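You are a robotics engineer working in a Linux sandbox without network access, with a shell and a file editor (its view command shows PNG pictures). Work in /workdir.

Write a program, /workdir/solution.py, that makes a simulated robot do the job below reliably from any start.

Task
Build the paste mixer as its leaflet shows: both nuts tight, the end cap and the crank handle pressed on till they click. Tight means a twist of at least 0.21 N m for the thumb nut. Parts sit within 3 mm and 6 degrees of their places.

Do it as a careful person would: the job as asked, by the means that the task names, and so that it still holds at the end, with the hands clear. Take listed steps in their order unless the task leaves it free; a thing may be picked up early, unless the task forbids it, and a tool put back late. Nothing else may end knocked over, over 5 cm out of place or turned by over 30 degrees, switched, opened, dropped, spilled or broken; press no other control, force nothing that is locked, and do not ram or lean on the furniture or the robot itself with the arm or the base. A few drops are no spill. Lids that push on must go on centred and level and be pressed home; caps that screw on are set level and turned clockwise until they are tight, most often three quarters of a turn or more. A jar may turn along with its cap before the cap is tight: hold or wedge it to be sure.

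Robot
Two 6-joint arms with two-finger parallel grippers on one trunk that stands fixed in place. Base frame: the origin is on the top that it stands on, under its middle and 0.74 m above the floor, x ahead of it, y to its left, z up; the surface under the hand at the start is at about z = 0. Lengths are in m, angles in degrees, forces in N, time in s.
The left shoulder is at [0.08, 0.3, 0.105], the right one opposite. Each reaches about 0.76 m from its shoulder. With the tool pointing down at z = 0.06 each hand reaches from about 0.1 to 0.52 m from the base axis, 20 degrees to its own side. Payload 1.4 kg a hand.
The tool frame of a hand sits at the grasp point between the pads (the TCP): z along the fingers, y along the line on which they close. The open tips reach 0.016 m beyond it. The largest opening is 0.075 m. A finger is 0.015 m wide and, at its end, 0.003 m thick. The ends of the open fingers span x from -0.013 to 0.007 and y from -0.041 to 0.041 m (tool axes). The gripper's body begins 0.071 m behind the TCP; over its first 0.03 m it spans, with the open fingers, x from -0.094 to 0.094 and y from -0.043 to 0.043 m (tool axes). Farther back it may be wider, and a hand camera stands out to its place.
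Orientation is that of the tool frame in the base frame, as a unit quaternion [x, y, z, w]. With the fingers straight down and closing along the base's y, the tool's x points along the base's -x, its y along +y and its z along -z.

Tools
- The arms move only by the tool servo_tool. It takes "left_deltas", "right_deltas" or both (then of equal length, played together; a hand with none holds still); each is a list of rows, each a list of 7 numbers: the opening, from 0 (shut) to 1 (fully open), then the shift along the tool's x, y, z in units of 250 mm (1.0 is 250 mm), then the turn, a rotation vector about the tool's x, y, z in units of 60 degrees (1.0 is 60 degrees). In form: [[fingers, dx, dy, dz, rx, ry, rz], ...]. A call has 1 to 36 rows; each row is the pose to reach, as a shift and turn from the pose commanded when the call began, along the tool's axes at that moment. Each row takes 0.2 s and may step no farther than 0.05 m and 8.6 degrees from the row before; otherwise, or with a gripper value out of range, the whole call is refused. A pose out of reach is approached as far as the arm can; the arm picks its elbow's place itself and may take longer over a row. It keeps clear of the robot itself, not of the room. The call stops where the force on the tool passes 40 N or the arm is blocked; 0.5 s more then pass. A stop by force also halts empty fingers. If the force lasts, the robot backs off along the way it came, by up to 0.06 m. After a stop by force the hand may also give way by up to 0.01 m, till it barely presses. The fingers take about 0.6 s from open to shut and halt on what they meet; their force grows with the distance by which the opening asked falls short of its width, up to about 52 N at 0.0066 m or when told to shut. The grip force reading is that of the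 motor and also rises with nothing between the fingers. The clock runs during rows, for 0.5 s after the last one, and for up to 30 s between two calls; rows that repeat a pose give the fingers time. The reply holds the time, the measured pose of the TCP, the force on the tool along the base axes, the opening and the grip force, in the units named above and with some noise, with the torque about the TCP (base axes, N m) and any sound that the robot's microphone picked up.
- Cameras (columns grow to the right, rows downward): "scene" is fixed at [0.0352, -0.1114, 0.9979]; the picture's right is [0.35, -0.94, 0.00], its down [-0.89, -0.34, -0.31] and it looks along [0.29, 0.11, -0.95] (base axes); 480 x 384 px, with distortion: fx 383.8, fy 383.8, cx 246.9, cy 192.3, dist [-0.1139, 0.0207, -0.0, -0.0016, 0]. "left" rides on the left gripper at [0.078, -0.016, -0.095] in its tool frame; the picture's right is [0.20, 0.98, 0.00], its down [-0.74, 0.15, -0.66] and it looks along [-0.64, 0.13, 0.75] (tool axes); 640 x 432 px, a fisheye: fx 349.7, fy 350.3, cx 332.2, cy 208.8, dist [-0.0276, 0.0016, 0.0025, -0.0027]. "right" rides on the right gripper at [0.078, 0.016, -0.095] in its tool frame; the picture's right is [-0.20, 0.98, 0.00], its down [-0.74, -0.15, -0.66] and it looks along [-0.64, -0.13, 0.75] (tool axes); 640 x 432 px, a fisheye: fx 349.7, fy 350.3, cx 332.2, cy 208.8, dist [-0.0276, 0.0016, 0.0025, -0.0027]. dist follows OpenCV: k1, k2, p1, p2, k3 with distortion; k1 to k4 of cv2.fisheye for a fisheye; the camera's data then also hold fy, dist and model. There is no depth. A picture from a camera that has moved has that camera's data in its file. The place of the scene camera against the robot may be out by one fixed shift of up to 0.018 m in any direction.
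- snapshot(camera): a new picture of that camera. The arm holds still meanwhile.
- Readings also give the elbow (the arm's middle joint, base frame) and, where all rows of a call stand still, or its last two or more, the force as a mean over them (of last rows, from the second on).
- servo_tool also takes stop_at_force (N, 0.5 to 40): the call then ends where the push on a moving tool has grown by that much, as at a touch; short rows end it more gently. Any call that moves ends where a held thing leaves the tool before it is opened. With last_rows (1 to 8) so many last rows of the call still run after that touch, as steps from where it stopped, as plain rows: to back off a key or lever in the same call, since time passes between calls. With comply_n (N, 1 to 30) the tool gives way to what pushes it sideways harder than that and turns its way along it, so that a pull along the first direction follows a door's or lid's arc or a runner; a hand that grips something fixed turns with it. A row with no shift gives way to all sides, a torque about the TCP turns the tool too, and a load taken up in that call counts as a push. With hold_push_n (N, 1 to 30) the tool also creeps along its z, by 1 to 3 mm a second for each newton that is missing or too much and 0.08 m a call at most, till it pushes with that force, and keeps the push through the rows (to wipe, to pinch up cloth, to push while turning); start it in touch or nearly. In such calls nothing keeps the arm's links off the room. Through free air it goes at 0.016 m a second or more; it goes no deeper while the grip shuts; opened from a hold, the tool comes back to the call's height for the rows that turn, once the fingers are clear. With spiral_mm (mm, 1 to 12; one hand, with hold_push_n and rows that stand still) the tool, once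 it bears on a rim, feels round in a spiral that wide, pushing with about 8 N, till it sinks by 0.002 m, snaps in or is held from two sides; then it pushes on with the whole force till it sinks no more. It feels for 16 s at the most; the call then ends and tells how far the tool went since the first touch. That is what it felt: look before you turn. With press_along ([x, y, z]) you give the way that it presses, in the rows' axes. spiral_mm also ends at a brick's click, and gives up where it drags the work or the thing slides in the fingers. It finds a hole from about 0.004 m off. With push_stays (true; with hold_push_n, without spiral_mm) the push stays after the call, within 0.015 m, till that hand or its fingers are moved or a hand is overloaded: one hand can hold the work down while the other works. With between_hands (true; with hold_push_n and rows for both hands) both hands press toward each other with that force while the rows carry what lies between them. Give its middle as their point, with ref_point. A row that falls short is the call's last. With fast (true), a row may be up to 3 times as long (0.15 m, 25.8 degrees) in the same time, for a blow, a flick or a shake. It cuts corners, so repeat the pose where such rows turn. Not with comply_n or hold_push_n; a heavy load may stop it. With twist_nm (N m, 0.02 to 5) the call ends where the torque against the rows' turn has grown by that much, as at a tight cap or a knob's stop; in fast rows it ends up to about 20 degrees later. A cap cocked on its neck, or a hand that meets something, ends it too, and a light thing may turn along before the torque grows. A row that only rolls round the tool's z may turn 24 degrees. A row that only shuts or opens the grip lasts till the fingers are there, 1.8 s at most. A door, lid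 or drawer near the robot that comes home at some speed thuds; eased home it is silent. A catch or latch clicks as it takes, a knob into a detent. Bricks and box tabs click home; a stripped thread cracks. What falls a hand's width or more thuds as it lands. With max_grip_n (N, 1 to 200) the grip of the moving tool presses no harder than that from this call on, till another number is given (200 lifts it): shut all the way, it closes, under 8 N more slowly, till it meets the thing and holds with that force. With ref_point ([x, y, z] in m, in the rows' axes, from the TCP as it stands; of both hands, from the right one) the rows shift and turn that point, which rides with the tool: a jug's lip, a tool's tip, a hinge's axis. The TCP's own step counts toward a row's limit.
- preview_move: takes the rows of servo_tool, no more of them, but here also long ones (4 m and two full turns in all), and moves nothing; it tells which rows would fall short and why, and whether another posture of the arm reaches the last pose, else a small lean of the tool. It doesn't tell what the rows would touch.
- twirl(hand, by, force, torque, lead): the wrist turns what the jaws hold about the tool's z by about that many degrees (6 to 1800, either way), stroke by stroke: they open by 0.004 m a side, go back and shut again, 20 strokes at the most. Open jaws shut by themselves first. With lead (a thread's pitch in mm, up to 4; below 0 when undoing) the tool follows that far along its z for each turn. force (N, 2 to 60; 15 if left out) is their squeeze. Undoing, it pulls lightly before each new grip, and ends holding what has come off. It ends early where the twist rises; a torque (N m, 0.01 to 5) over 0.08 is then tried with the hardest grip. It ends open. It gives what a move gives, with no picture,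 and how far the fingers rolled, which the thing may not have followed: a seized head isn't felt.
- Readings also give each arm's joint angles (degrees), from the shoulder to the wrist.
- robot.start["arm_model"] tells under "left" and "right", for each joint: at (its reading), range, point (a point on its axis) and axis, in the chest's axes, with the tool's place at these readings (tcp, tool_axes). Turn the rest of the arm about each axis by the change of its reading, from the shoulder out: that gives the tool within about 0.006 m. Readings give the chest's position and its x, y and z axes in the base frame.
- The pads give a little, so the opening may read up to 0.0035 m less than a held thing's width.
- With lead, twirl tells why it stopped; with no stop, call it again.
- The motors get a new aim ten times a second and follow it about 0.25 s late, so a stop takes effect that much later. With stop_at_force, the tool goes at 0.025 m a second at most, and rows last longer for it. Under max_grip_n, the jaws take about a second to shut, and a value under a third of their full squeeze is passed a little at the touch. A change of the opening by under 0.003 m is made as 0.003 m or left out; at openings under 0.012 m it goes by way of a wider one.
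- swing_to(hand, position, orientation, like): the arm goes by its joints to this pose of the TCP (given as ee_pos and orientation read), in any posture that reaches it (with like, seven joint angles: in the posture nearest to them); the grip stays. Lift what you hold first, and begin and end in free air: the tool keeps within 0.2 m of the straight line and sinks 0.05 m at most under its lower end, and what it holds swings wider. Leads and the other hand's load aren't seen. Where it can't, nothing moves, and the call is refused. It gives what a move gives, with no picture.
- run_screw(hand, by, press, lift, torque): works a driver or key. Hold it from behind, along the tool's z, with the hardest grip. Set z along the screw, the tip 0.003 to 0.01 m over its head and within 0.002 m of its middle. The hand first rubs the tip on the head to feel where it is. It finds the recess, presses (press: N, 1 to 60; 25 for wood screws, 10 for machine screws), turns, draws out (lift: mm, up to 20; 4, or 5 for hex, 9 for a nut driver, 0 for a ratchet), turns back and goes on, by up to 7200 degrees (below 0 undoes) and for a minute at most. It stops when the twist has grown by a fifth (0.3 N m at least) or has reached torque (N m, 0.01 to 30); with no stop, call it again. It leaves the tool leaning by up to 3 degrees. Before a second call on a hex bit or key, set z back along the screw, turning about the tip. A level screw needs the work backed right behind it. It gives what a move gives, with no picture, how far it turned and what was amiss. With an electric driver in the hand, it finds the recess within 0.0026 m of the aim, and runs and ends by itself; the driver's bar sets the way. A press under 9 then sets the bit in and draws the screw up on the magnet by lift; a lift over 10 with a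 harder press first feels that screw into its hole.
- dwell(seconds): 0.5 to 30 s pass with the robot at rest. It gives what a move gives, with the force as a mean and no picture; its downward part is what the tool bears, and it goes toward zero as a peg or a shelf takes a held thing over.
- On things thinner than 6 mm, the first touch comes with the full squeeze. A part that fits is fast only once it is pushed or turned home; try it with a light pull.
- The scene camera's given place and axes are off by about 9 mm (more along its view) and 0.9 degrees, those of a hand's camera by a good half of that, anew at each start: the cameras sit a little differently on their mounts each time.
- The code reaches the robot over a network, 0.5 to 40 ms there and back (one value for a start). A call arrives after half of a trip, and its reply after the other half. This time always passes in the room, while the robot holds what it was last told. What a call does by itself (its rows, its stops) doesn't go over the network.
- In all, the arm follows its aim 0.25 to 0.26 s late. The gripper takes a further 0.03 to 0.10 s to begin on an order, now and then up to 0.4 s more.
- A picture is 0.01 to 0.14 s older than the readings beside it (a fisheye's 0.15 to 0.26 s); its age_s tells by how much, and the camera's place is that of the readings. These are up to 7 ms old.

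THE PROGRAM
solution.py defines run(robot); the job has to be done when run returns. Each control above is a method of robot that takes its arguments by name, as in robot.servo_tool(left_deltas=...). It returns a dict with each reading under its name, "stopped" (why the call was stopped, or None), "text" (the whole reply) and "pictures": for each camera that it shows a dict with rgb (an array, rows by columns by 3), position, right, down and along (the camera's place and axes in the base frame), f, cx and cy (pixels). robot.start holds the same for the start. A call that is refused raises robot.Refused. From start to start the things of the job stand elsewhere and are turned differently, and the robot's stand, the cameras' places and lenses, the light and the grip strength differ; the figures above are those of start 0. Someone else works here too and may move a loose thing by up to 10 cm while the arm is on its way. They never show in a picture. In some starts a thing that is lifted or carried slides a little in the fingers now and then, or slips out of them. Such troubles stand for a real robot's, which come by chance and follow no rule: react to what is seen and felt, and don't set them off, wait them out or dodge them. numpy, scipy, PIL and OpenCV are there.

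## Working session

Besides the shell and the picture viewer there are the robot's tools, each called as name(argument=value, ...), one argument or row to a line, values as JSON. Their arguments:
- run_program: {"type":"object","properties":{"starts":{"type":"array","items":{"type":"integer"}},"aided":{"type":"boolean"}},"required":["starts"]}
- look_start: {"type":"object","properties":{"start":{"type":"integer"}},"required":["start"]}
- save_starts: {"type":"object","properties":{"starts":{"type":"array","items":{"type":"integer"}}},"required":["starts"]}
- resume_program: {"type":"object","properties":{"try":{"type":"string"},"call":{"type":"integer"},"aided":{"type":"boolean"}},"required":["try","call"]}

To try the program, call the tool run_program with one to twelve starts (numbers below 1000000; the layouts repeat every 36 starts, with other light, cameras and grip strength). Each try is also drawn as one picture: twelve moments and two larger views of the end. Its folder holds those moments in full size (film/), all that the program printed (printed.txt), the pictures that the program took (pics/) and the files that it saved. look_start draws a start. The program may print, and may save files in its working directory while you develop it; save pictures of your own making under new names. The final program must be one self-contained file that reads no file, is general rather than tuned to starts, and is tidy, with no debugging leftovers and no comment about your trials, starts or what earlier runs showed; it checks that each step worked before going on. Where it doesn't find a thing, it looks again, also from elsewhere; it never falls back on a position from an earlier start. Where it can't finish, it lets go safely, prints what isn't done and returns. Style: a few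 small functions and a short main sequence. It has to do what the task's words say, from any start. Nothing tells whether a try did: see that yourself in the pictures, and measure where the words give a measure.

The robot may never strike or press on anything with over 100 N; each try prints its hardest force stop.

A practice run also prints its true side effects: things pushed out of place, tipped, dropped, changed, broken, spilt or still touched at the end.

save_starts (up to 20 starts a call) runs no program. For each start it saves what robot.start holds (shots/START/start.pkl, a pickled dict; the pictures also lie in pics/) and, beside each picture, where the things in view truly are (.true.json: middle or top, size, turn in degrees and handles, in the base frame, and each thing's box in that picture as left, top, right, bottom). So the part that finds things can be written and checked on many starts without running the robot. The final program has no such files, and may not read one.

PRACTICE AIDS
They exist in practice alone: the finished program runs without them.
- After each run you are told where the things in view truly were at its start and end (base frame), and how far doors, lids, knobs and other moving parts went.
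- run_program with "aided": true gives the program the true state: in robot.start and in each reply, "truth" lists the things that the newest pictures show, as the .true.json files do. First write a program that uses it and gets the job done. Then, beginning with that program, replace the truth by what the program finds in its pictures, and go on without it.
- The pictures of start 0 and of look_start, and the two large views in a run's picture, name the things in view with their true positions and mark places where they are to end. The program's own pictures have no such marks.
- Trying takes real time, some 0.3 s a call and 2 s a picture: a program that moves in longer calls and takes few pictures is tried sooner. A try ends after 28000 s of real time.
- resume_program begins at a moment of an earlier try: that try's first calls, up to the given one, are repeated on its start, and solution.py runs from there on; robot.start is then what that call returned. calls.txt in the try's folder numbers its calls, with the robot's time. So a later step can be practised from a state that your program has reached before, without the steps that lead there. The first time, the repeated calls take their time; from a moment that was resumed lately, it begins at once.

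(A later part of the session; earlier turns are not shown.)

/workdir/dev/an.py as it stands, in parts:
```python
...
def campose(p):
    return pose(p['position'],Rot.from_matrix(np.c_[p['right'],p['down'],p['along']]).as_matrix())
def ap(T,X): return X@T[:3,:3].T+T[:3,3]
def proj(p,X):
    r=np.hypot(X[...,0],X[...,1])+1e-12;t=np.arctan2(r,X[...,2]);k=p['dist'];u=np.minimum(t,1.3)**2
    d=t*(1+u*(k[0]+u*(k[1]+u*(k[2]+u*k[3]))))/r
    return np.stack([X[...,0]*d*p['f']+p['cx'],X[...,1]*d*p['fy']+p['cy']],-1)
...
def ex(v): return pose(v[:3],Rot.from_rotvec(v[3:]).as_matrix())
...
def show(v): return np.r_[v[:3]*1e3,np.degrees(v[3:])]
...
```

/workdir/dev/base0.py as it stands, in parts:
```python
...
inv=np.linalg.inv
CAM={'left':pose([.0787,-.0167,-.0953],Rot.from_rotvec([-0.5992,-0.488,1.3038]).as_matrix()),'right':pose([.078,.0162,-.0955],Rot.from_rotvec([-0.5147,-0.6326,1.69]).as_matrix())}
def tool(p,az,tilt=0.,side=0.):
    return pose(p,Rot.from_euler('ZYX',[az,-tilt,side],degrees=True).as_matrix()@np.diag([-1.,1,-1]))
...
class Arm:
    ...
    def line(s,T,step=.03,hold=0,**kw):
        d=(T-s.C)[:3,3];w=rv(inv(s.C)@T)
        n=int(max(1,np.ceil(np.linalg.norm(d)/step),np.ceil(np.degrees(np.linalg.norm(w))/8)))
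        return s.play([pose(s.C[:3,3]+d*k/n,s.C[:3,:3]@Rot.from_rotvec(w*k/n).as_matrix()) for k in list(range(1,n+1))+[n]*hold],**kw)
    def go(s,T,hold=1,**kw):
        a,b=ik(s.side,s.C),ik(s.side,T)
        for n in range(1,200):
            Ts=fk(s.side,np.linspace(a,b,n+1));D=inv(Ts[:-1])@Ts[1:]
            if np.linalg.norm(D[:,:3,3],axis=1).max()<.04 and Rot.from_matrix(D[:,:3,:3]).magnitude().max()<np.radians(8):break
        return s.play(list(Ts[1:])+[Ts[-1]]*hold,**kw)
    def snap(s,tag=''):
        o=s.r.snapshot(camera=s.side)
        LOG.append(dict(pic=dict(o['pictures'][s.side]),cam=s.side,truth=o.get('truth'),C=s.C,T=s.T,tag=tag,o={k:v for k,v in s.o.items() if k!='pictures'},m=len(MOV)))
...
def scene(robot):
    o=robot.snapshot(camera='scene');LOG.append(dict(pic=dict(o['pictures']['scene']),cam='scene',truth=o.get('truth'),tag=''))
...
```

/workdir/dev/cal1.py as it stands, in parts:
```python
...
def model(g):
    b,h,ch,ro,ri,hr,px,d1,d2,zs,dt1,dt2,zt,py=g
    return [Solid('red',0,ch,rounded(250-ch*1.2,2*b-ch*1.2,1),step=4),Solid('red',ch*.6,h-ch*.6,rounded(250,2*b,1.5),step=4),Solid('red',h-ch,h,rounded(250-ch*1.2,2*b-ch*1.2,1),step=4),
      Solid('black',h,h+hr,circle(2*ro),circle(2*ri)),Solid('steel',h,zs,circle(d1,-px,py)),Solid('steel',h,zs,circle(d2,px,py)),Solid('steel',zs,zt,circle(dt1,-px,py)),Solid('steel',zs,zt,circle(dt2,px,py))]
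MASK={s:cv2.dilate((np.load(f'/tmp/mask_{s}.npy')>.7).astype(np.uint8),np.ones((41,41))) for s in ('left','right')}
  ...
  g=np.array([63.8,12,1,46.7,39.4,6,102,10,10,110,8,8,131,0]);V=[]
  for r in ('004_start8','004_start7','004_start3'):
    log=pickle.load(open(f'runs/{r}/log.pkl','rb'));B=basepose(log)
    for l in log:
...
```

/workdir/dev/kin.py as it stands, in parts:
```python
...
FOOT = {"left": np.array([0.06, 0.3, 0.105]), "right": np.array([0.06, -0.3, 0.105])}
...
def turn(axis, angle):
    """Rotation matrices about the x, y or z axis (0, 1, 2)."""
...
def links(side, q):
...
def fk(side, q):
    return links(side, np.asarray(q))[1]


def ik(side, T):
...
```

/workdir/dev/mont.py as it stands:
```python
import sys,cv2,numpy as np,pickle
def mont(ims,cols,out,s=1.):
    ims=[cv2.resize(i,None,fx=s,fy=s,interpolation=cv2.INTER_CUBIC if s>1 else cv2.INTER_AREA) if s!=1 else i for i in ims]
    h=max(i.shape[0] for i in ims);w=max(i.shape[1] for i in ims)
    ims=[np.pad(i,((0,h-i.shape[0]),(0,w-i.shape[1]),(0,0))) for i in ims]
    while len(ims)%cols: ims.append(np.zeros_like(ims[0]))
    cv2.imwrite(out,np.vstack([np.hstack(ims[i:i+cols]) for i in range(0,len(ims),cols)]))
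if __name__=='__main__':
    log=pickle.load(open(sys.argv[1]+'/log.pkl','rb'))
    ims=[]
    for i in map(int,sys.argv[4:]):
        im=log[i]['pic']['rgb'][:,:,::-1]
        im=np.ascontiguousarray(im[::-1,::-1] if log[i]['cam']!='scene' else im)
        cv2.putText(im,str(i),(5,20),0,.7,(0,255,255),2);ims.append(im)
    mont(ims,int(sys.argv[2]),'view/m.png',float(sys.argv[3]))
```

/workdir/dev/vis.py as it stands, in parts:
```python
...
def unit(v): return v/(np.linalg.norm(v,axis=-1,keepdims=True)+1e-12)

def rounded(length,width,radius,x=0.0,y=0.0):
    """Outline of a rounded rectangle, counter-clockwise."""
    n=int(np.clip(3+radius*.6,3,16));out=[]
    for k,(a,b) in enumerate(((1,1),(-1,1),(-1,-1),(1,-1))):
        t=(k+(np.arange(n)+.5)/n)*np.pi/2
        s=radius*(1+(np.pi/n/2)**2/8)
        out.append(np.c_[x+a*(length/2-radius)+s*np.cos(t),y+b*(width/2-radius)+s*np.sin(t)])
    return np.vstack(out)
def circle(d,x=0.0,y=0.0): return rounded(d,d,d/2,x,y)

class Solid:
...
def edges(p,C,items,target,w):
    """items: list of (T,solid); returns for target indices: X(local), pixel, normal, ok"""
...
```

```bash
cd /workdir; cat > dev/cal2.py <<'E'
import sys;sys.path.insert(0,'dev')
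from cal1 import *
V=[l for l in pickle.load(open('/tmp/V2.pkl','rb'))]
log=[l for r in ('004_start8','004_start7','004_start3') for l in pickle.load(open(f'runs/{r}/log.pkl','rb')) if l['tag'] in('base','step')]
for l,k in zip(V,log):l['pic']=k['pic'];l['pic']['mask']=MASK[l['cam']]
def mod(g):
    b,h,ro,ri,hr,z0,a=g
    return [Solid('red',z0,h,rounded(2*a,2*b,1.5),step=3),Solid('ring',12,hr,circle(2*ro),circle(2*ri))]+model([64,12,1,46,40,7,102,10,10,110,8,8,131,0])[4:]
def dX(X,i):
    D=np.zeros((7,len(X),3));r=np.hypot(X[:,0],X[:,1]);e=unit(X*[1,1,0]);pl=i==0
    D[0,:,1]=pl*np.sign(X[:,1]);D[1,:,2]=pl*(X[:,2]>.006);D[2]=e*(~pl&(r>.043))[:,None];D[3]=e*(~pl&(r<.043))[:,None];D[4,:,2]=~pl*(X[:,2]>.015);D[5,:,2]=pl*(X[:,2]<.006);D[6,:,0]=pl*np.sign(X[:,0])
    return D
GAM[:]=[1,1];g=np.array([63.8,11.5,45.8,40.4,18.8,0,125]);S=[(np.eye(4),s) for s in mod(g)]
for l in V:
    p=l['pic'];E=edges(p,l['c'],S,range(2),3);X,e,m,n=[np.vstack([x[k] for x in E]) for k in (1,2,3,4)];i=np.concatenate([np.full(len(x[1]),x[0]) for x in E])
    l['E']=(X,e,m,dX(X,i),1-2*i);l['q']=ik(l['cam'],campose(p)@inv(CAM[l['cam']]));l['pic']={k:v for k,v in l['pic'].items() if k not in('rgb','mask')}
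pickle.dump(V,open('/tmp/V3.pkl','wb'))
E
python3 dev/cal2.py
cat > dev/cal3.py <<'E'
import sys;sys.path.insert(0,'dev')
from an import *
V=pickle.load(open('/tmp/V3.pkl','rb'))
def torque(side,q):
    P,T=links(side,q);R=T[:3,:3];lat=turn(2,q[0])[:,1];ax5=(turn(2,q[0])@turn(1,q[1:4].sum()))[:,0]
    M=[(.5*(P[0]+P[1]),1.4),(.5*(P[1]+P[2]),1.0),(.5*(P[2]+P[3])-.04*ax5,.45),(P[3]+R@[0,0,.05],1.0)]
    f=lambda k,o,a:sum(np.cross(c-o,[0,0,-9.8*m])@a for c,m in M[k:])
    return np.array([0,f(0,P[0],lat),f(1,P[1],lat),f(2,P[2],lat),f(3,P[3],ax5),0])
for run in ('004_start8','004_start7','004_start3'):
  for side in ('left','right'):
    A=[l for l in V if l['run']==run and l['cam']==side]
    for l in A:l['tau']=torque(side,l['q'])
    def cam(l,v): return inv(ex(v[18:24])@l['B'])@fk(side,l['q']+v[:6]+v[6:12]*l['tau'])@CAM[side]@ex(v[12:18])
    def res(l,v,d=np.zeros(6)):
        X,e,m,D,sg=l['E'];q=dict(l['pic']);q['f']*=1+v[24];q['fy']*=1+v[24];q['cx']+=350*v[25];q['cy']+=350*v[26];q['dist']=q['dist']+[v[27],0,0,0]
        return np.sum((proj(q,ap(inv(cam(l,v)@inv(CAM[side])@ex(d)@CAM[side]),X+np.tensordot(v[29:36],D,1)))-e)*m,1)+v[28]*1e3*sg
    L=[l for l in A if l['tag']=='base']
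    sig=np.r_[[.05]*6,[.01]*6,[.005]*3,[.01]*3,.0003,.0003,1e-5,1e-5,1e-5,1e-4,[.01]*4,[.001]*8]
    r=least_squares(lambda v:np.r_[np.concatenate([res(l,v) for l in L]),v/sig],np.zeros(36),x_scale=sig,max_nfev=4)
    r=least_squares(lambda v:np.r_[np.tanh(np.concatenate([res(l,v) for l in L])/1.5)*1.5,v/sig],r.x,x_scale=sig,max_nfev=5);v=r.x
    print(run,side,'med %.2f'%np.median(np.abs(r.fun)),'off',np.degrees(v[:6]),'comp',np.degrees(v[7:11]),'cam',show(v[12:18]),'B',show(v[18:24]),'\n  intr',v[24:28]*1e3,'bias,shape',v[28:]*1e3)
    D=[least_squares(lambda d:res(l,v,d),np.zeros(6),loss='cauchy',f_scale=.4,x_scale=.01) for l in A]
    d=np.array([show(x.x) for x in D]);print('  free med %.2f'%np.mean([np.median(np.abs(x.fun)) for x in D[:22]]),'tcp dev',d[:22].std(0),'steps',d[22:].std(0))
    if run=='004_start8' and side=='left':
        for l,x in list(zip(A,d))[:22]:print(np.degrees(l['q']).round(),x,np.degrees(ik(side,fk(side,l['q'])@ex(x*np.r_[[1e-3]*3,[np.pi/180]*3]))-l['q']))
E
export OMP_NUM_THREADS=1; time python3 dev/cal3.py
```

```text
004_start8 left med 0.28 off [-0.15 -0.52  1.13 -1.34 -0.21  1.63] comp [ 0.07 -0.09  0.63  1.4 ] cam [ 4.61 -1.19 -7.99 -0.17  0.54  0.4 ] B [ 2.05  1.45  0.   -0.    0.   -0.  ] 
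  intr [ 8.2   8.83  3.36 -3.92] bias,shape [-0.46 -0.47 -1.37 -0.53  0.19 -0.49 -0.5  -0.35]
  free med 0.16 tcp dev [1.6  1.72 1.07 0.35 0.38 0.15] steps [0.27 0.43 0.31 0.05 0.06 0.09]
[-52. -40. 115.  72.  -5.  14.] [-1.04 -1.09 -2.48 -0.01  0.27  0.13] [-0.91  0.39 -0.82  0.76 -0.55 -0.66]
[-22.  -1.  89.  70.  25. -75.] [ 1.23  2.01  0.77  0.38 -0.23  0.26] [-0.25 -0.89  1.25 -0.93 -0.22 -0.18]
[-45. -17.  91.  76.   6. -53.] [ 0.79  1.02  0.65  0.09 -0.32  0.08] [-0.19 -0.53  0.73 -0.48 -0.29 -0.12]
[-64.   4.  87.  74. -21. -99.] [ 1.38 -0.8   1.05 -0.18 -0.48 -0.18] [-0.4   0.51 -0.33  0.25 -0.55 -0.7 ]
[ -39.   -5.   83.   77.    7. -109.] [ 2.9   2.33  1.58  0.37 -0.64  0.22] [-1.28 -0.43  0.69 -0.53 -1.28 -0.96]
[-38.  -4.  96.  72.   6. -72.] [ 1.61  0.19  1.    0.11 -0.48  0.1 ] [-0.59 -0.38  0.53 -0.47 -0.59 -0.5 ]
[-62.  -1.  87.  77. -14. -62.] [ 0.51 -1.42  0.88 -0.27 -0.14 -0.24] [-0.31  0.38 -0.22  0.1  -0.35 -0.59]
[-35.  11.  76.  78.  13. -45.] [ 2.04  0.87  0.86  0.08 -0.68  0.02] [-0.37 -1.07  1.53 -1.08 -0.53 -0.46]
[-30. -18. 102.  67.   5.  63.] [-0.83 -2.54  0.79 -0.55  0.02  0.06] [-0.75 -0.84  1.13 -0.82 -0.64 -0.64]
[-27. -16.  96.  79.  11.  33.] [-0.38 -1.35 -2.74 -0.18  0.32 -0.05] [-0.49  0.09 -0.75  0.76 -0.5  -0.47]
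[-28. -12. 105.  59.  21. -46.] [ 0.29  1.21  0.77  0.12 -0.36  0.16] [-0.03 -0.48  0.73 -0.63 -0.19 -0.  ]
[-51. -13. 101.  73. -14. -18.] [-1.08 -1.5  -0.97 -0.34  0.31 -0.17] [-0.44  0.71 -0.85  0.67 -0.37 -0.71]
[-41. -28. 111.  71.  -0.  79.] [-1.77 -1.56  0.15 -0.35  0.27  0.1 ] [-1.06 -0.52  0.58 -0.34 -0.79 -0.86]
[-46. -34. 120.  64.  -5.  83.] [-1.51 -1.19 -0.09 -0.21  0.47 -0.09] [-1.16 -0.28  0.38 -0.15 -1.06 -1.1 ]
[-41.   4.  76.  76.   2. -99.] [ 3.25  1.55  1.1   0.36 -0.7   0.06] [-1.09 -0.5   0.82 -0.6  -1.19 -0.94]
[-77. -10.  99.  81. -30. -43.] [-0.71 -2.66 -0.32 -0.62  0.13 -0.2 ] [-0.53  1.04 -0.81  0.68 -0.44 -1.12]
[-12.   5.  83.  83.  26. 107.] [-1.79 -3.02  0.51 -0.77  0.38  0.17] [-0.27 -1.7   2.18 -1.55 -0.18 -0.54]
[-65.  -3.  90.  79. -26.  92.] [-3.17 -2.01  0.3  -0.45  0.56 -0.09] [-0.83 -0.82  1.6  -0.9  -0.73 -0.76]
[-17.  -3.  87.  82.  30. -82.] [ 0.26  2.73  0.93  0.51 -0.08  0.26] [-0.09 -1.11  1.49 -1.02 -0.03 -0.13]
[-61. -19. 102.  64. -10. -59.] [-0.04 -1.43  0.76 -0.36 -0.04 -0.16] [-0.31  0.55 -0.47  0.25 -0.38 -0.48]
[-53.  -0.  80.  79.  -4. -61.] [ 1.95 -0.97  0.98 -0.1  -0.4   0.07] [-0.69 -0.11  0.36 -0.31 -0.66 -0.57]
[ -30.  -10.   98.   68.   16. -103.] [ 1.27  1.92  0.86  0.4  -0.28  0.21] [-0.65 -0.65  0.78 -0.64 -0.64 -0.5 ]
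004_start8 right med 0.41 off [ 0.17 -2.4   3.95 -4.56 -1.56 -1.48] comp [ 0.15 -0.33  0.98  1.88] cam [-3.68 -1.99  2.13 -0.12 -0.59 -0.45] B [ 5.37 -0.43 -0.   -0.    0.    0.01] 
  intr [ 11.73 -22.51   6.19   2.87] bias,shape [-0.53 -1.29 -0.54 -0.77 -0.01 -0.47 -0.24 -1.4 ]
  free med 0.18 tcp dev [1.95 1.57 1.73 0.33 0.46 0.16] steps [0. 0. 0. 0. 0. 0.]
004_start7 left med 0.34 off [-0.24  0.21 -0.52  0.3  -1.33  2.25] comp [0.01 0.12 0.45 0.89] cam [-1.35 -0.47  6.31 -0.07 -0.16  0.02] B [-1.57  0.65  0.   -0.    0.    0.  ] 
  intr [-1.73 -6.55 -3.72 -9.32] bias,shape [-0.42  0.31 -1.67 -0.03  0.55 -0.71  0.41  0.78]
  free med 0.16 tcp dev [1.56 1.31 1.29 0.26 0.35 0.22] steps [0.3  0.73 0.38 0.05 0.07 0.1 ]
004_start7 right med 0.38 off [-1.59  0.68 -0.62  1.87 -2.48 -0.99] comp [0.02 0.09 0.37 0.97] cam [ 3.37 -3.75  8.3   0.38  0.46  0.23] B [-3.59  0.1   0.    0.    0.   -0.01] 
  intr [-19.94  12.32   2.93   3.42] bias,shape [-0.22 -0.24 -1.46 -0.11  0.1   0.28  2.91  0.32]
  free med 0.17 tcp dev [1.54 1.65 1.02 0.35 0.38 0.24] steps [0. 0. 0. 0. 0. 0.]
004_start3 left med 0.37 off [ 0.53 -0.36  1.49 -0.35  0.81  1.65] comp [ 0.06 -0.1   0.69  0.84] cam [-3.54 -3.31  9.57 -0.42 -0.42 -0.15] B [-1.52  0.85 -0.   -0.    0.    0.  ] 
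  intr [ 4.56 -5.21  5.15 -0.33] bias,shape [-0.34 -0.46 -1.65 -0.42 -0.07 -0.36  0.29 -0.61]
  free med 0.16 tcp dev [2.22 1.73 1.11 0.38 0.52 0.2 ] steps [0.26 0.7  0.31 0.05 0.06 0.1 ]
004_start3 right med 0.45 off [ 1.03 -2.1   3.35 -5.02  0.36  3.41] comp [ 0.26 -0.2   0.51  1.38] cam [-3.56  7.98  3.57 -2.01 -0.4  -0.01] B [4.41 0.61 0.   0.   0.   0.01] 
  intr [ 9.64 -4.2  35.64  4.71] bias,shape [-0.23 -1.81 -2.68 -0.99 -0.69 -0.53  2.17 -1.54]
  free med 0.22 tcp dev [3.24 3.2  1.47 0.73 0.78 0.25] steps [0. 0. 0. 0. 0. 0.]
real	0m9.438s
user	0m9.364s
sys	0m0.072s
```

```bash
cd /workdir; sed -i 's/.0003,.0003,1e-5,1e-5,1e-5,1e-4/.01,.01,.01,.02,.02,1e-4/' dev/cal3.py; export OMP_NUM_THREADS=1; time python3 dev/cal3.py
```

```text
004_start8 left med 0.27 off [ 0.18 -0.14 -2.2   0.24 -0.21  2.  ] comp [0.03 0.2  0.02 0.42] cam [ 4.83  0.25 -9.01 -0.05  0.28  0.18] B [ 4.44  2.35 11.22 -0.41  0.14 -0.  ] 
  intr [ 4.9   3.12  1.2  -5.13] bias,shape [-0.56 -0.08 -1.12 -0.44  0.46 -0.64 -0.86 -0.13]
  free med 0.15 tcp dev [1.03 1.06 0.93 0.22 0.23 0.13] steps [0.28 0.42 0.31 0.04 0.06 0.09]
[-52. -40. 115.  72.  -5.  14.] [-1.3  -0.13 -2.03  0.21  0.28  0.02] [-0.11  0.54 -0.88  0.67  0.08 -0.09]
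[-22.  -1.  89.  70.  25. -75.] [ 0.98  0.59  0.25  0.09 -0.08  0.15] [-0.19 -0.29  0.35 -0.26 -0.13 -0.1 ]
[-45. -17.  91.  76.   6. -53.] [-0.71  0.63  0.46  0.02 -0.03  0.01] [ 0.24 -0.04  0.17 -0.14  0.11  0.22]
[-64.   4.  87.  74. -21. -99.] [ 0.28 -0.6   0.81 -0.17 -0.24 -0.1 ] [-0.1   0.35 -0.28  0.19 -0.23 -0.28]
[ -39.   -5.   83.   77.    7. -109.] [ 1.88  1.4   1.21  0.17 -0.42  0.25] [-0.8  -0.17  0.35 -0.28 -0.8  -0.48]
[-38.  -4.  96.  72.   6. -72.] [ 1.11  0.13  0.57  0.03 -0.33  0.11] [-0.41 -0.22  0.29 -0.25 -0.41 -0.3 ]
[-62.  -1.  87.  77. -14. -62.] [-0.3  -0.92  0.41 -0.17  0.07 -0.14] [-0.01  0.37 -0.37  0.19 -0.02 -0.2 ]
[-35.  11.  76.  78.  13. -45.] [ 1.51  0.38  0.44  0.   -0.47  0.02] [-0.3  -0.68  0.92 -0.64 -0.41 -0.35]
[-30. -18. 102.  67.   5.  63.] [ 0.08 -1.16  0.65 -0.21 -0.13 -0.09] [-0.11 -0.42  0.62 -0.46 -0.03 -0.2 ]
[-27. -16.  96.  79.  11.  33.] [-0.72 -0.35 -3.    0.03  0.4  -0.17] [-0.16  0.46 -1.15  1.02 -0.25 -0.26]
[-28. -12. 105.  59.  21. -46.] [-0.22  0.57 -0.01  0.06 -0.13 -0.  ] [ 0.1  -0.16  0.22 -0.16 -0.    0.04]
[-51. -13. 101.  73. -14. -18.] [-1.05 -0.54 -0.4  -0.09  0.24 -0.15] [-0.04  0.48 -0.58  0.37 -0.02 -0.25]
[-41. -28. 111.  71.  -0.  79.] [ 0.28 -0.82 -0.02 -0.15 -0.11  0.02] [ 0.12 -0.35  0.31 -0.13  0.13  0.13]
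[-46. -34. 120.  64.  -5.  83.] [ 0.7  -0.79 -0.12 -0.08  0.02 -0.18] [ 0.19 -0.25  0.19 -0.04  0.06 -0.  ]
[-41.   4.  76.  76.   2. -99.] [ 2.24  0.47  0.47  0.15 -0.4   0.09] [-0.67 -0.11  0.17 -0.17 -0.69 -0.53]
[-77. -10.  99.  81. -30. -43.] [-0.47 -1.22  0.44 -0.31  0.04 -0.19] [-0.16  0.47 -0.26  0.16 -0.22 -0.51]
[-12.   5.  83.  83.  26. 107.] [ 0.27 -1.5   0.69 -0.33 -0.04 -0.05] [ 0.13 -0.61  1.02 -0.68  0.15 -0.05]
[-65.  -3.  90.  79. -26.  92.] [-1.81 -2.95  0.89 -0.67  0.24 -0.07] [-0.35 -1.29  1.98 -1.28 -0.3  -0.11]
[-17.  -3.  87.  82.  30. -82.] [ 0.08  1.54  0.88  0.27 -0.08  0.22] [-0.09 -0.62  0.89 -0.65 -0.06 -0.05]
[-61. -19. 102.  64. -10. -59.] [-1.08 -0.82  0.21 -0.22  0.2  -0.1 ] [ 0.21  0.51 -0.58  0.34  0.18  0.03]
[-53.  -0.  80.  79.  -4. -61.] [ 0.93 -1.11  0.52 -0.12 -0.15  0.14] [-0.4   0.19 -0.14  0.01 -0.34 -0.23]
[ -30.  -10.   98.   68.   16. -103.] [ 0.71  1.29  0.33  0.24 -0.13  0.2 ] [-0.35 -0.42  0.48 -0.37 -0.32 -0.19]
004_start8 right med 0.35 off [-0.56 -0.91  1.28 -4.19 -1.53 -2.3 ] comp [-0.   -0.15  0.52  0.06] cam [-1.62 -5.26  8.25  0.24 -0.03 -0.09] B [17.22  3.5   0.08  0.87 -0.72  0.  ] 
  intr [-9.84 -4.19 -7.29 -3.61] bias,shape [-0.59 -0.02 -0.8  -0.23  0.57 -0.45 -0.41  0.47]
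  free med 0.16 tcp dev [1.02 0.92 1.39 0.23 0.26 0.17] steps [0. 0. 0. 0. 0. 0.]
004_start7 left med 0.32 off [-0.48 -0.23 -1.92  1.48 -1.32  1.9 ] comp [0.09 0.32 0.2  1.52] cam [-0.18  3.28  4.25 -0.34 -0.02  0.08] B [-7.55  4.65  9.12  0.43  0.87  0.  ] 
  intr [ 3.47  0.05  6.81 -3.23] bias,shape [-0.35 -0.41 -1.42 -0.35  0.16 -0.73  0.44 -0.68]
  free med 0.16 tcp dev [1.46 0.82 1.27 0.19 0.35 0.24] steps [0.3  0.72 0.36 0.05 0.07 0.1 ]
004_start7 right med 0.32 off [-1.26 -1.3  -0.68  2.67 -2.55 -0.26] comp [0.11 0.14 0.01 0.3 ] cam [ 1.56  1.29  1.69 -0.06 -0.04 -0.09] B [-9.07 -1.62 14.49  0.83  0.16 -0.  ] 
  intr [-8.2  -3.79 15.44  7.83] bias,shape [-0.36 -0.53 -1.26 -0.51 -0.02  0.    2.84 -0.78]
  free med 0.16 tcp dev [1.72 1.24 0.91 0.27 0.34 0.2 ] steps [0. 0. 0. 0. 0. 0.]
004_start3 left med 0.33 off [ 0.38 -2.09  3.49 -0.39  0.85  1.18] comp [ 0.12 -0.3   0.39 -0.4 ] cam [-1.89  0.22  7.46 -0.17 -0.25 -0.1 ] B [-5.57  3.28 12.48 -1.01  0.28  0.  ] 
  intr [ 1.65  3.32 -1.08 -5.76] bias,shape [-0.48 -0.74 -1.11 -0.79 -0.13 -0.55 -0.17 -1.57]
  free med 0.15 tcp dev [1.34 1.29 1.04 0.3  0.35 0.18] steps [0.28 0.68 0.33 0.04 0.07 0.1 ]
004_start3 right med 0.35 off [ 0.42  0.43  0.15 -4.47  0.32  3.24] comp [0.1  0.05 0.01 0.27] cam [-3.56  3.79  9.76 -1.42 -0.52 -0.13] B [13.82  3.52  6.73  0.26  1.53  0.  ] 
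  intr [-11.35  -5.8   15.71  -1.6 ] bias,shape [-0.27 -0.38 -1.71 -0.12  0.2  -0.58  1.17  0.03]
  free med 0.17 tcp dev [1.36 1.3  1.11 0.32 0.37 0.23] steps [0. 0. 0. 0. 0. 0.]
real	0m9.619s
user	0m9.507s
sys	0m0.096s
```

```bash
cd /workdir; cat > dev/e4.py <<'E'
SURVEY=[(1,(y,-40,112,84,0,0)) for y in (30,0,-25,-50)]+[(.1,(y,-25,108,78,-25,-90)) for y in (-60,-35,-10,15,40,65,90)]+[(.5,(y,12,70,80,25,90)) for y in (35,15,-5,-25,-45,-65)]+[(1,(-65,-15,100,84,30,105))]
def main(robot):
    L=Arm(robot,'left');R=Arm(robot,'right')
    for A in (L,R):
        A.m=np.array([1,1,1,1,1,1]) if A is L else np.array([-1,1,1,1,-1,-1])
        A.home=fk(A.side,np.radians([30,-40,112,84,0,0])*A.m)
        A.go(tool([.39,FOOT[A.side][1],.22],0,28));A.go(A.home)
    for A in (L,R):
        for A.grip,q in SURVEY:
            A.go(fk(A.side,np.radians(q)*A.m),hold=2);A.snap('survey')
        A.go(fk(A.side,np.radians([-10,-40,90,50,0,0])*A.m))
        for A.grip in (1,.6,.3,0):
            A.line(A.C,hold=2);A.snap('finger')
        A.go(A.home)
    scene(robot)
E
cat > /tmp/b.py <<'E'
import sys;sys.path.insert(0,'dev')
from an import *
exec(open('dev/e4.py').read())
for g,q in SURVEY:
    P,T=links('left',np.radians(q));C=T@CAM['left'];d=C[:3,:3]@[0,-.3,1]
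    print(q,T[:3,3],C[:3,3],P[-1],C[:3,3]-d*C[2,3]/d[2])
E
python3 /tmp/b.py
```

```text
(30, -40, 112, 84, 0, 0) [0.17 0.36 0.2 ] [0.08 0.29 0.26] [0.14 0.35 0.37] [0.31 0.46 0.  ]
(0, -40, 112, 84, 0, 0) [0.18 0.3  0.2 ] [0.07 0.28 0.26] [0.15 0.3  0.37] [0.36 0.32 0.  ]
(-25, -40, 112, 84, 0, 0) [0.17 0.25 0.2 ] [0.06 0.28 0.26] [0.15 0.26 0.37] [0.34 0.19 0.  ]
(-50, -40, 112, 84, 0, 0) [0.14 0.21 0.2 ] [0.05 0.28 0.26] [0.12 0.23 0.37] [0.26 0.08 0.  ]
(-60, -25, 108, 78, -25, -90) [0.2  0.12 0.2 ] [0.1  0.07 0.26] [0.14 0.15 0.36] [0.39 0.17 0.  ]
(-35, -25, 108, 78, -25, -90) [0.26 0.2  0.2 ] [0.2  0.11 0.26] [0.2  0.2  0.36] [0.41 0.32 0.  ]
(-10, -25, 108, 78, -25, -90) [0.29 0.29 0.2 ] [0.26 0.18 0.26] [0.23 0.27 0.36] [0.37 0.47 0.  ]
(15, -25, 108, 78, -25, -90) [0.27 0.39 0.2 ] [0.3  0.28 0.26] [0.22 0.34 0.36] [0.27 0.58 0.  ]
(40, -25, 108, 78, -25, -90) [0.21 0.47 0.2 ] [0.28 0.38 0.26] [0.19 0.41 0.36] [0.13 0.65 0.  ]
(65, -25, 108, 78, -25, -90) [0.13 0.52 0.2 ] [0.23 0.47 0.26] [0.13 0.45 0.36] [-0.02  0.64  0.  ]
(90, -25, 108, 78, -25, -90) [0.03 0.52 0.2 ] [0.14 0.52 0.26] [0.06 0.47 0.36] [-0.16  0.58  0.  ]
(35, 12, 70, 80, 25, 90) [0.39 0.5  0.23] [0.3  0.57 0.27] [0.33 0.49 0.39] [0.6  0.36 0.  ]
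(15, 12, 70, 80, 25, 90) [0.44 0.37 0.23] [0.38 0.47 0.27] [0.38 0.39 0.39] [0.59 0.17 0.  ]
(-5, 12, 70, 80, 25, 90) [0.44 0.24 0.23] [0.42 0.35 0.27] [0.39 0.27 0.39] [0.52 0.   0.  ]
(-25, 12, 70, 80, 25, 90) [0.4  0.11 0.23] [0.41 0.22 0.27] [0.36 0.16 0.39] [ 0.39 -0.14  0.  ]
(-45, 12, 70, 80, 25, 90) [0.31 0.01 0.23] [0.37 0.11 0.27] [0.29 0.07 0.39] [ 0.22 -0.22  0.  ]
(-65, 12, 70, 80, 25, 90) [ 0.19 -0.06  0.23] [0.28 0.02 0.27] [ 0.2  -0.    0.39] [ 0.03 -0.24  0.  ]
(-65, -15, 100, 84, 30, 105) [0.12 0.06 0.21] [0.23 0.11 0.25] [0.15 0.11 0.37] [-0.08 -0.07  0.  ]
```

```bash
cd /workdir; sed -i '1s/.*/SURVEY=[(1,(y,-35,108,84,0,0)) for y in (30,0,-25,-50)]+[(.1,(y,-25,100,84,25,-90)) for y in (-25,0,25,50,75,100)]+[(.5,(y,12,70,80,-25,90)) for y in (20,0,-20,-40,-60)]+[(1,(y,-15,95,84,-20,100)) for y in (-65,-90)]/' dev/e4.py; python3 /tmp/b.py;  cat dev/kin.py dev/base0.py dev/e4.py > solution.py
```

```text
(30, -35, 108, 84, 0, 0) [0.18 0.37 0.21] [0.09 0.3  0.27] [0.16 0.36 0.38] [0.33 0.47 0.  ]
(0, -35, 108, 84, 0, 0) [0.2  0.3  0.21] [0.09 0.28 0.27] [0.17 0.3  0.38] [0.38 0.32 0.  ]
(-25, -35, 108, 84, 0, 0) [0.19 0.24 0.21] [0.08 0.27 0.27] [0.16 0.25 0.38] [0.35 0.18 0.  ]
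(-50, -35, 108, 84, 0, 0) [0.15 0.19 0.21] [0.07 0.27 0.27] [0.13 0.21 0.38] [0.28 0.07 0.  ]
(-25, -25, 100, 84, 25, -90) [0.2  0.11 0.27] [0.16 0.1  0.39] [0.2  0.23 0.4 ] [0.26 0.04 0.  ]
(0, -25, 100, 84, 25, -90) [0.26 0.19 0.27] [0.24 0.16 0.39] [0.22 0.3  0.4 ] [0.35 0.15 0.  ]
(25, -25, 100, 84, 25, -90) [0.29 0.29 0.27] [0.28 0.25 0.39] [0.2  0.37 0.4 ] [0.39 0.29 0.  ]
(50, -25, 100, 84, 25, -90) [0.28 0.39 0.27] [0.28 0.34 0.39] [0.16 0.42 0.4 ] [0.36 0.43 0.  ]
(75, -25, 100, 84, 25, -90) [0.22 0.47 0.27] [0.24 0.43 0.39] [0.1  0.45 0.4 ] [0.28 0.54 0.  ]
(100, -25, 100, 84, 25, -90) [0.13 0.52 0.27] [0.17 0.5  0.39] [0.03 0.45 0.4 ] [0.16 0.61 0.  ]
(20, 12, 70, 80, -25, 90) [0.37 0.53 0.26] [0.31 0.54 0.37] [0.37 0.41 0.39] [0.46 0.6  0.  ]
(0, 12, 70, 80, -25, 90) [0.43 0.41 0.26] [0.38 0.44 0.37] [0.39 0.3  0.39] [0.54 0.45 0.  ]
(-20, 12, 70, 80, -25, 90) [0.45 0.28 0.26] [0.41 0.32 0.37] [0.37 0.19 0.39] [0.56 0.28 0.  ]
(-40, 12, 70, 80, -25, 90) [0.42 0.14 0.26] [0.4  0.2  0.37] [0.31 0.09 0.39] [0.52 0.11 0.  ]
(-60, 12, 70, 80, -25, 90) [0.34 0.03 0.26] [0.34 0.09 0.37] [0.23 0.01 0.39] [ 0.43 -0.04  0.  ]
(-65, -15, 95, 84, -20, 100) [0.25 0.12 0.26] [0.28 0.17 0.37] [0.15 0.12 0.39] [0.3  0.05 0.  ]
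(-90, -15, 95, 84, -20, 100) [0.16 0.05 0.26] [0.2  0.09 0.37] [0.06 0.1  0.39] [ 0.17 -0.02  0.  ]
```

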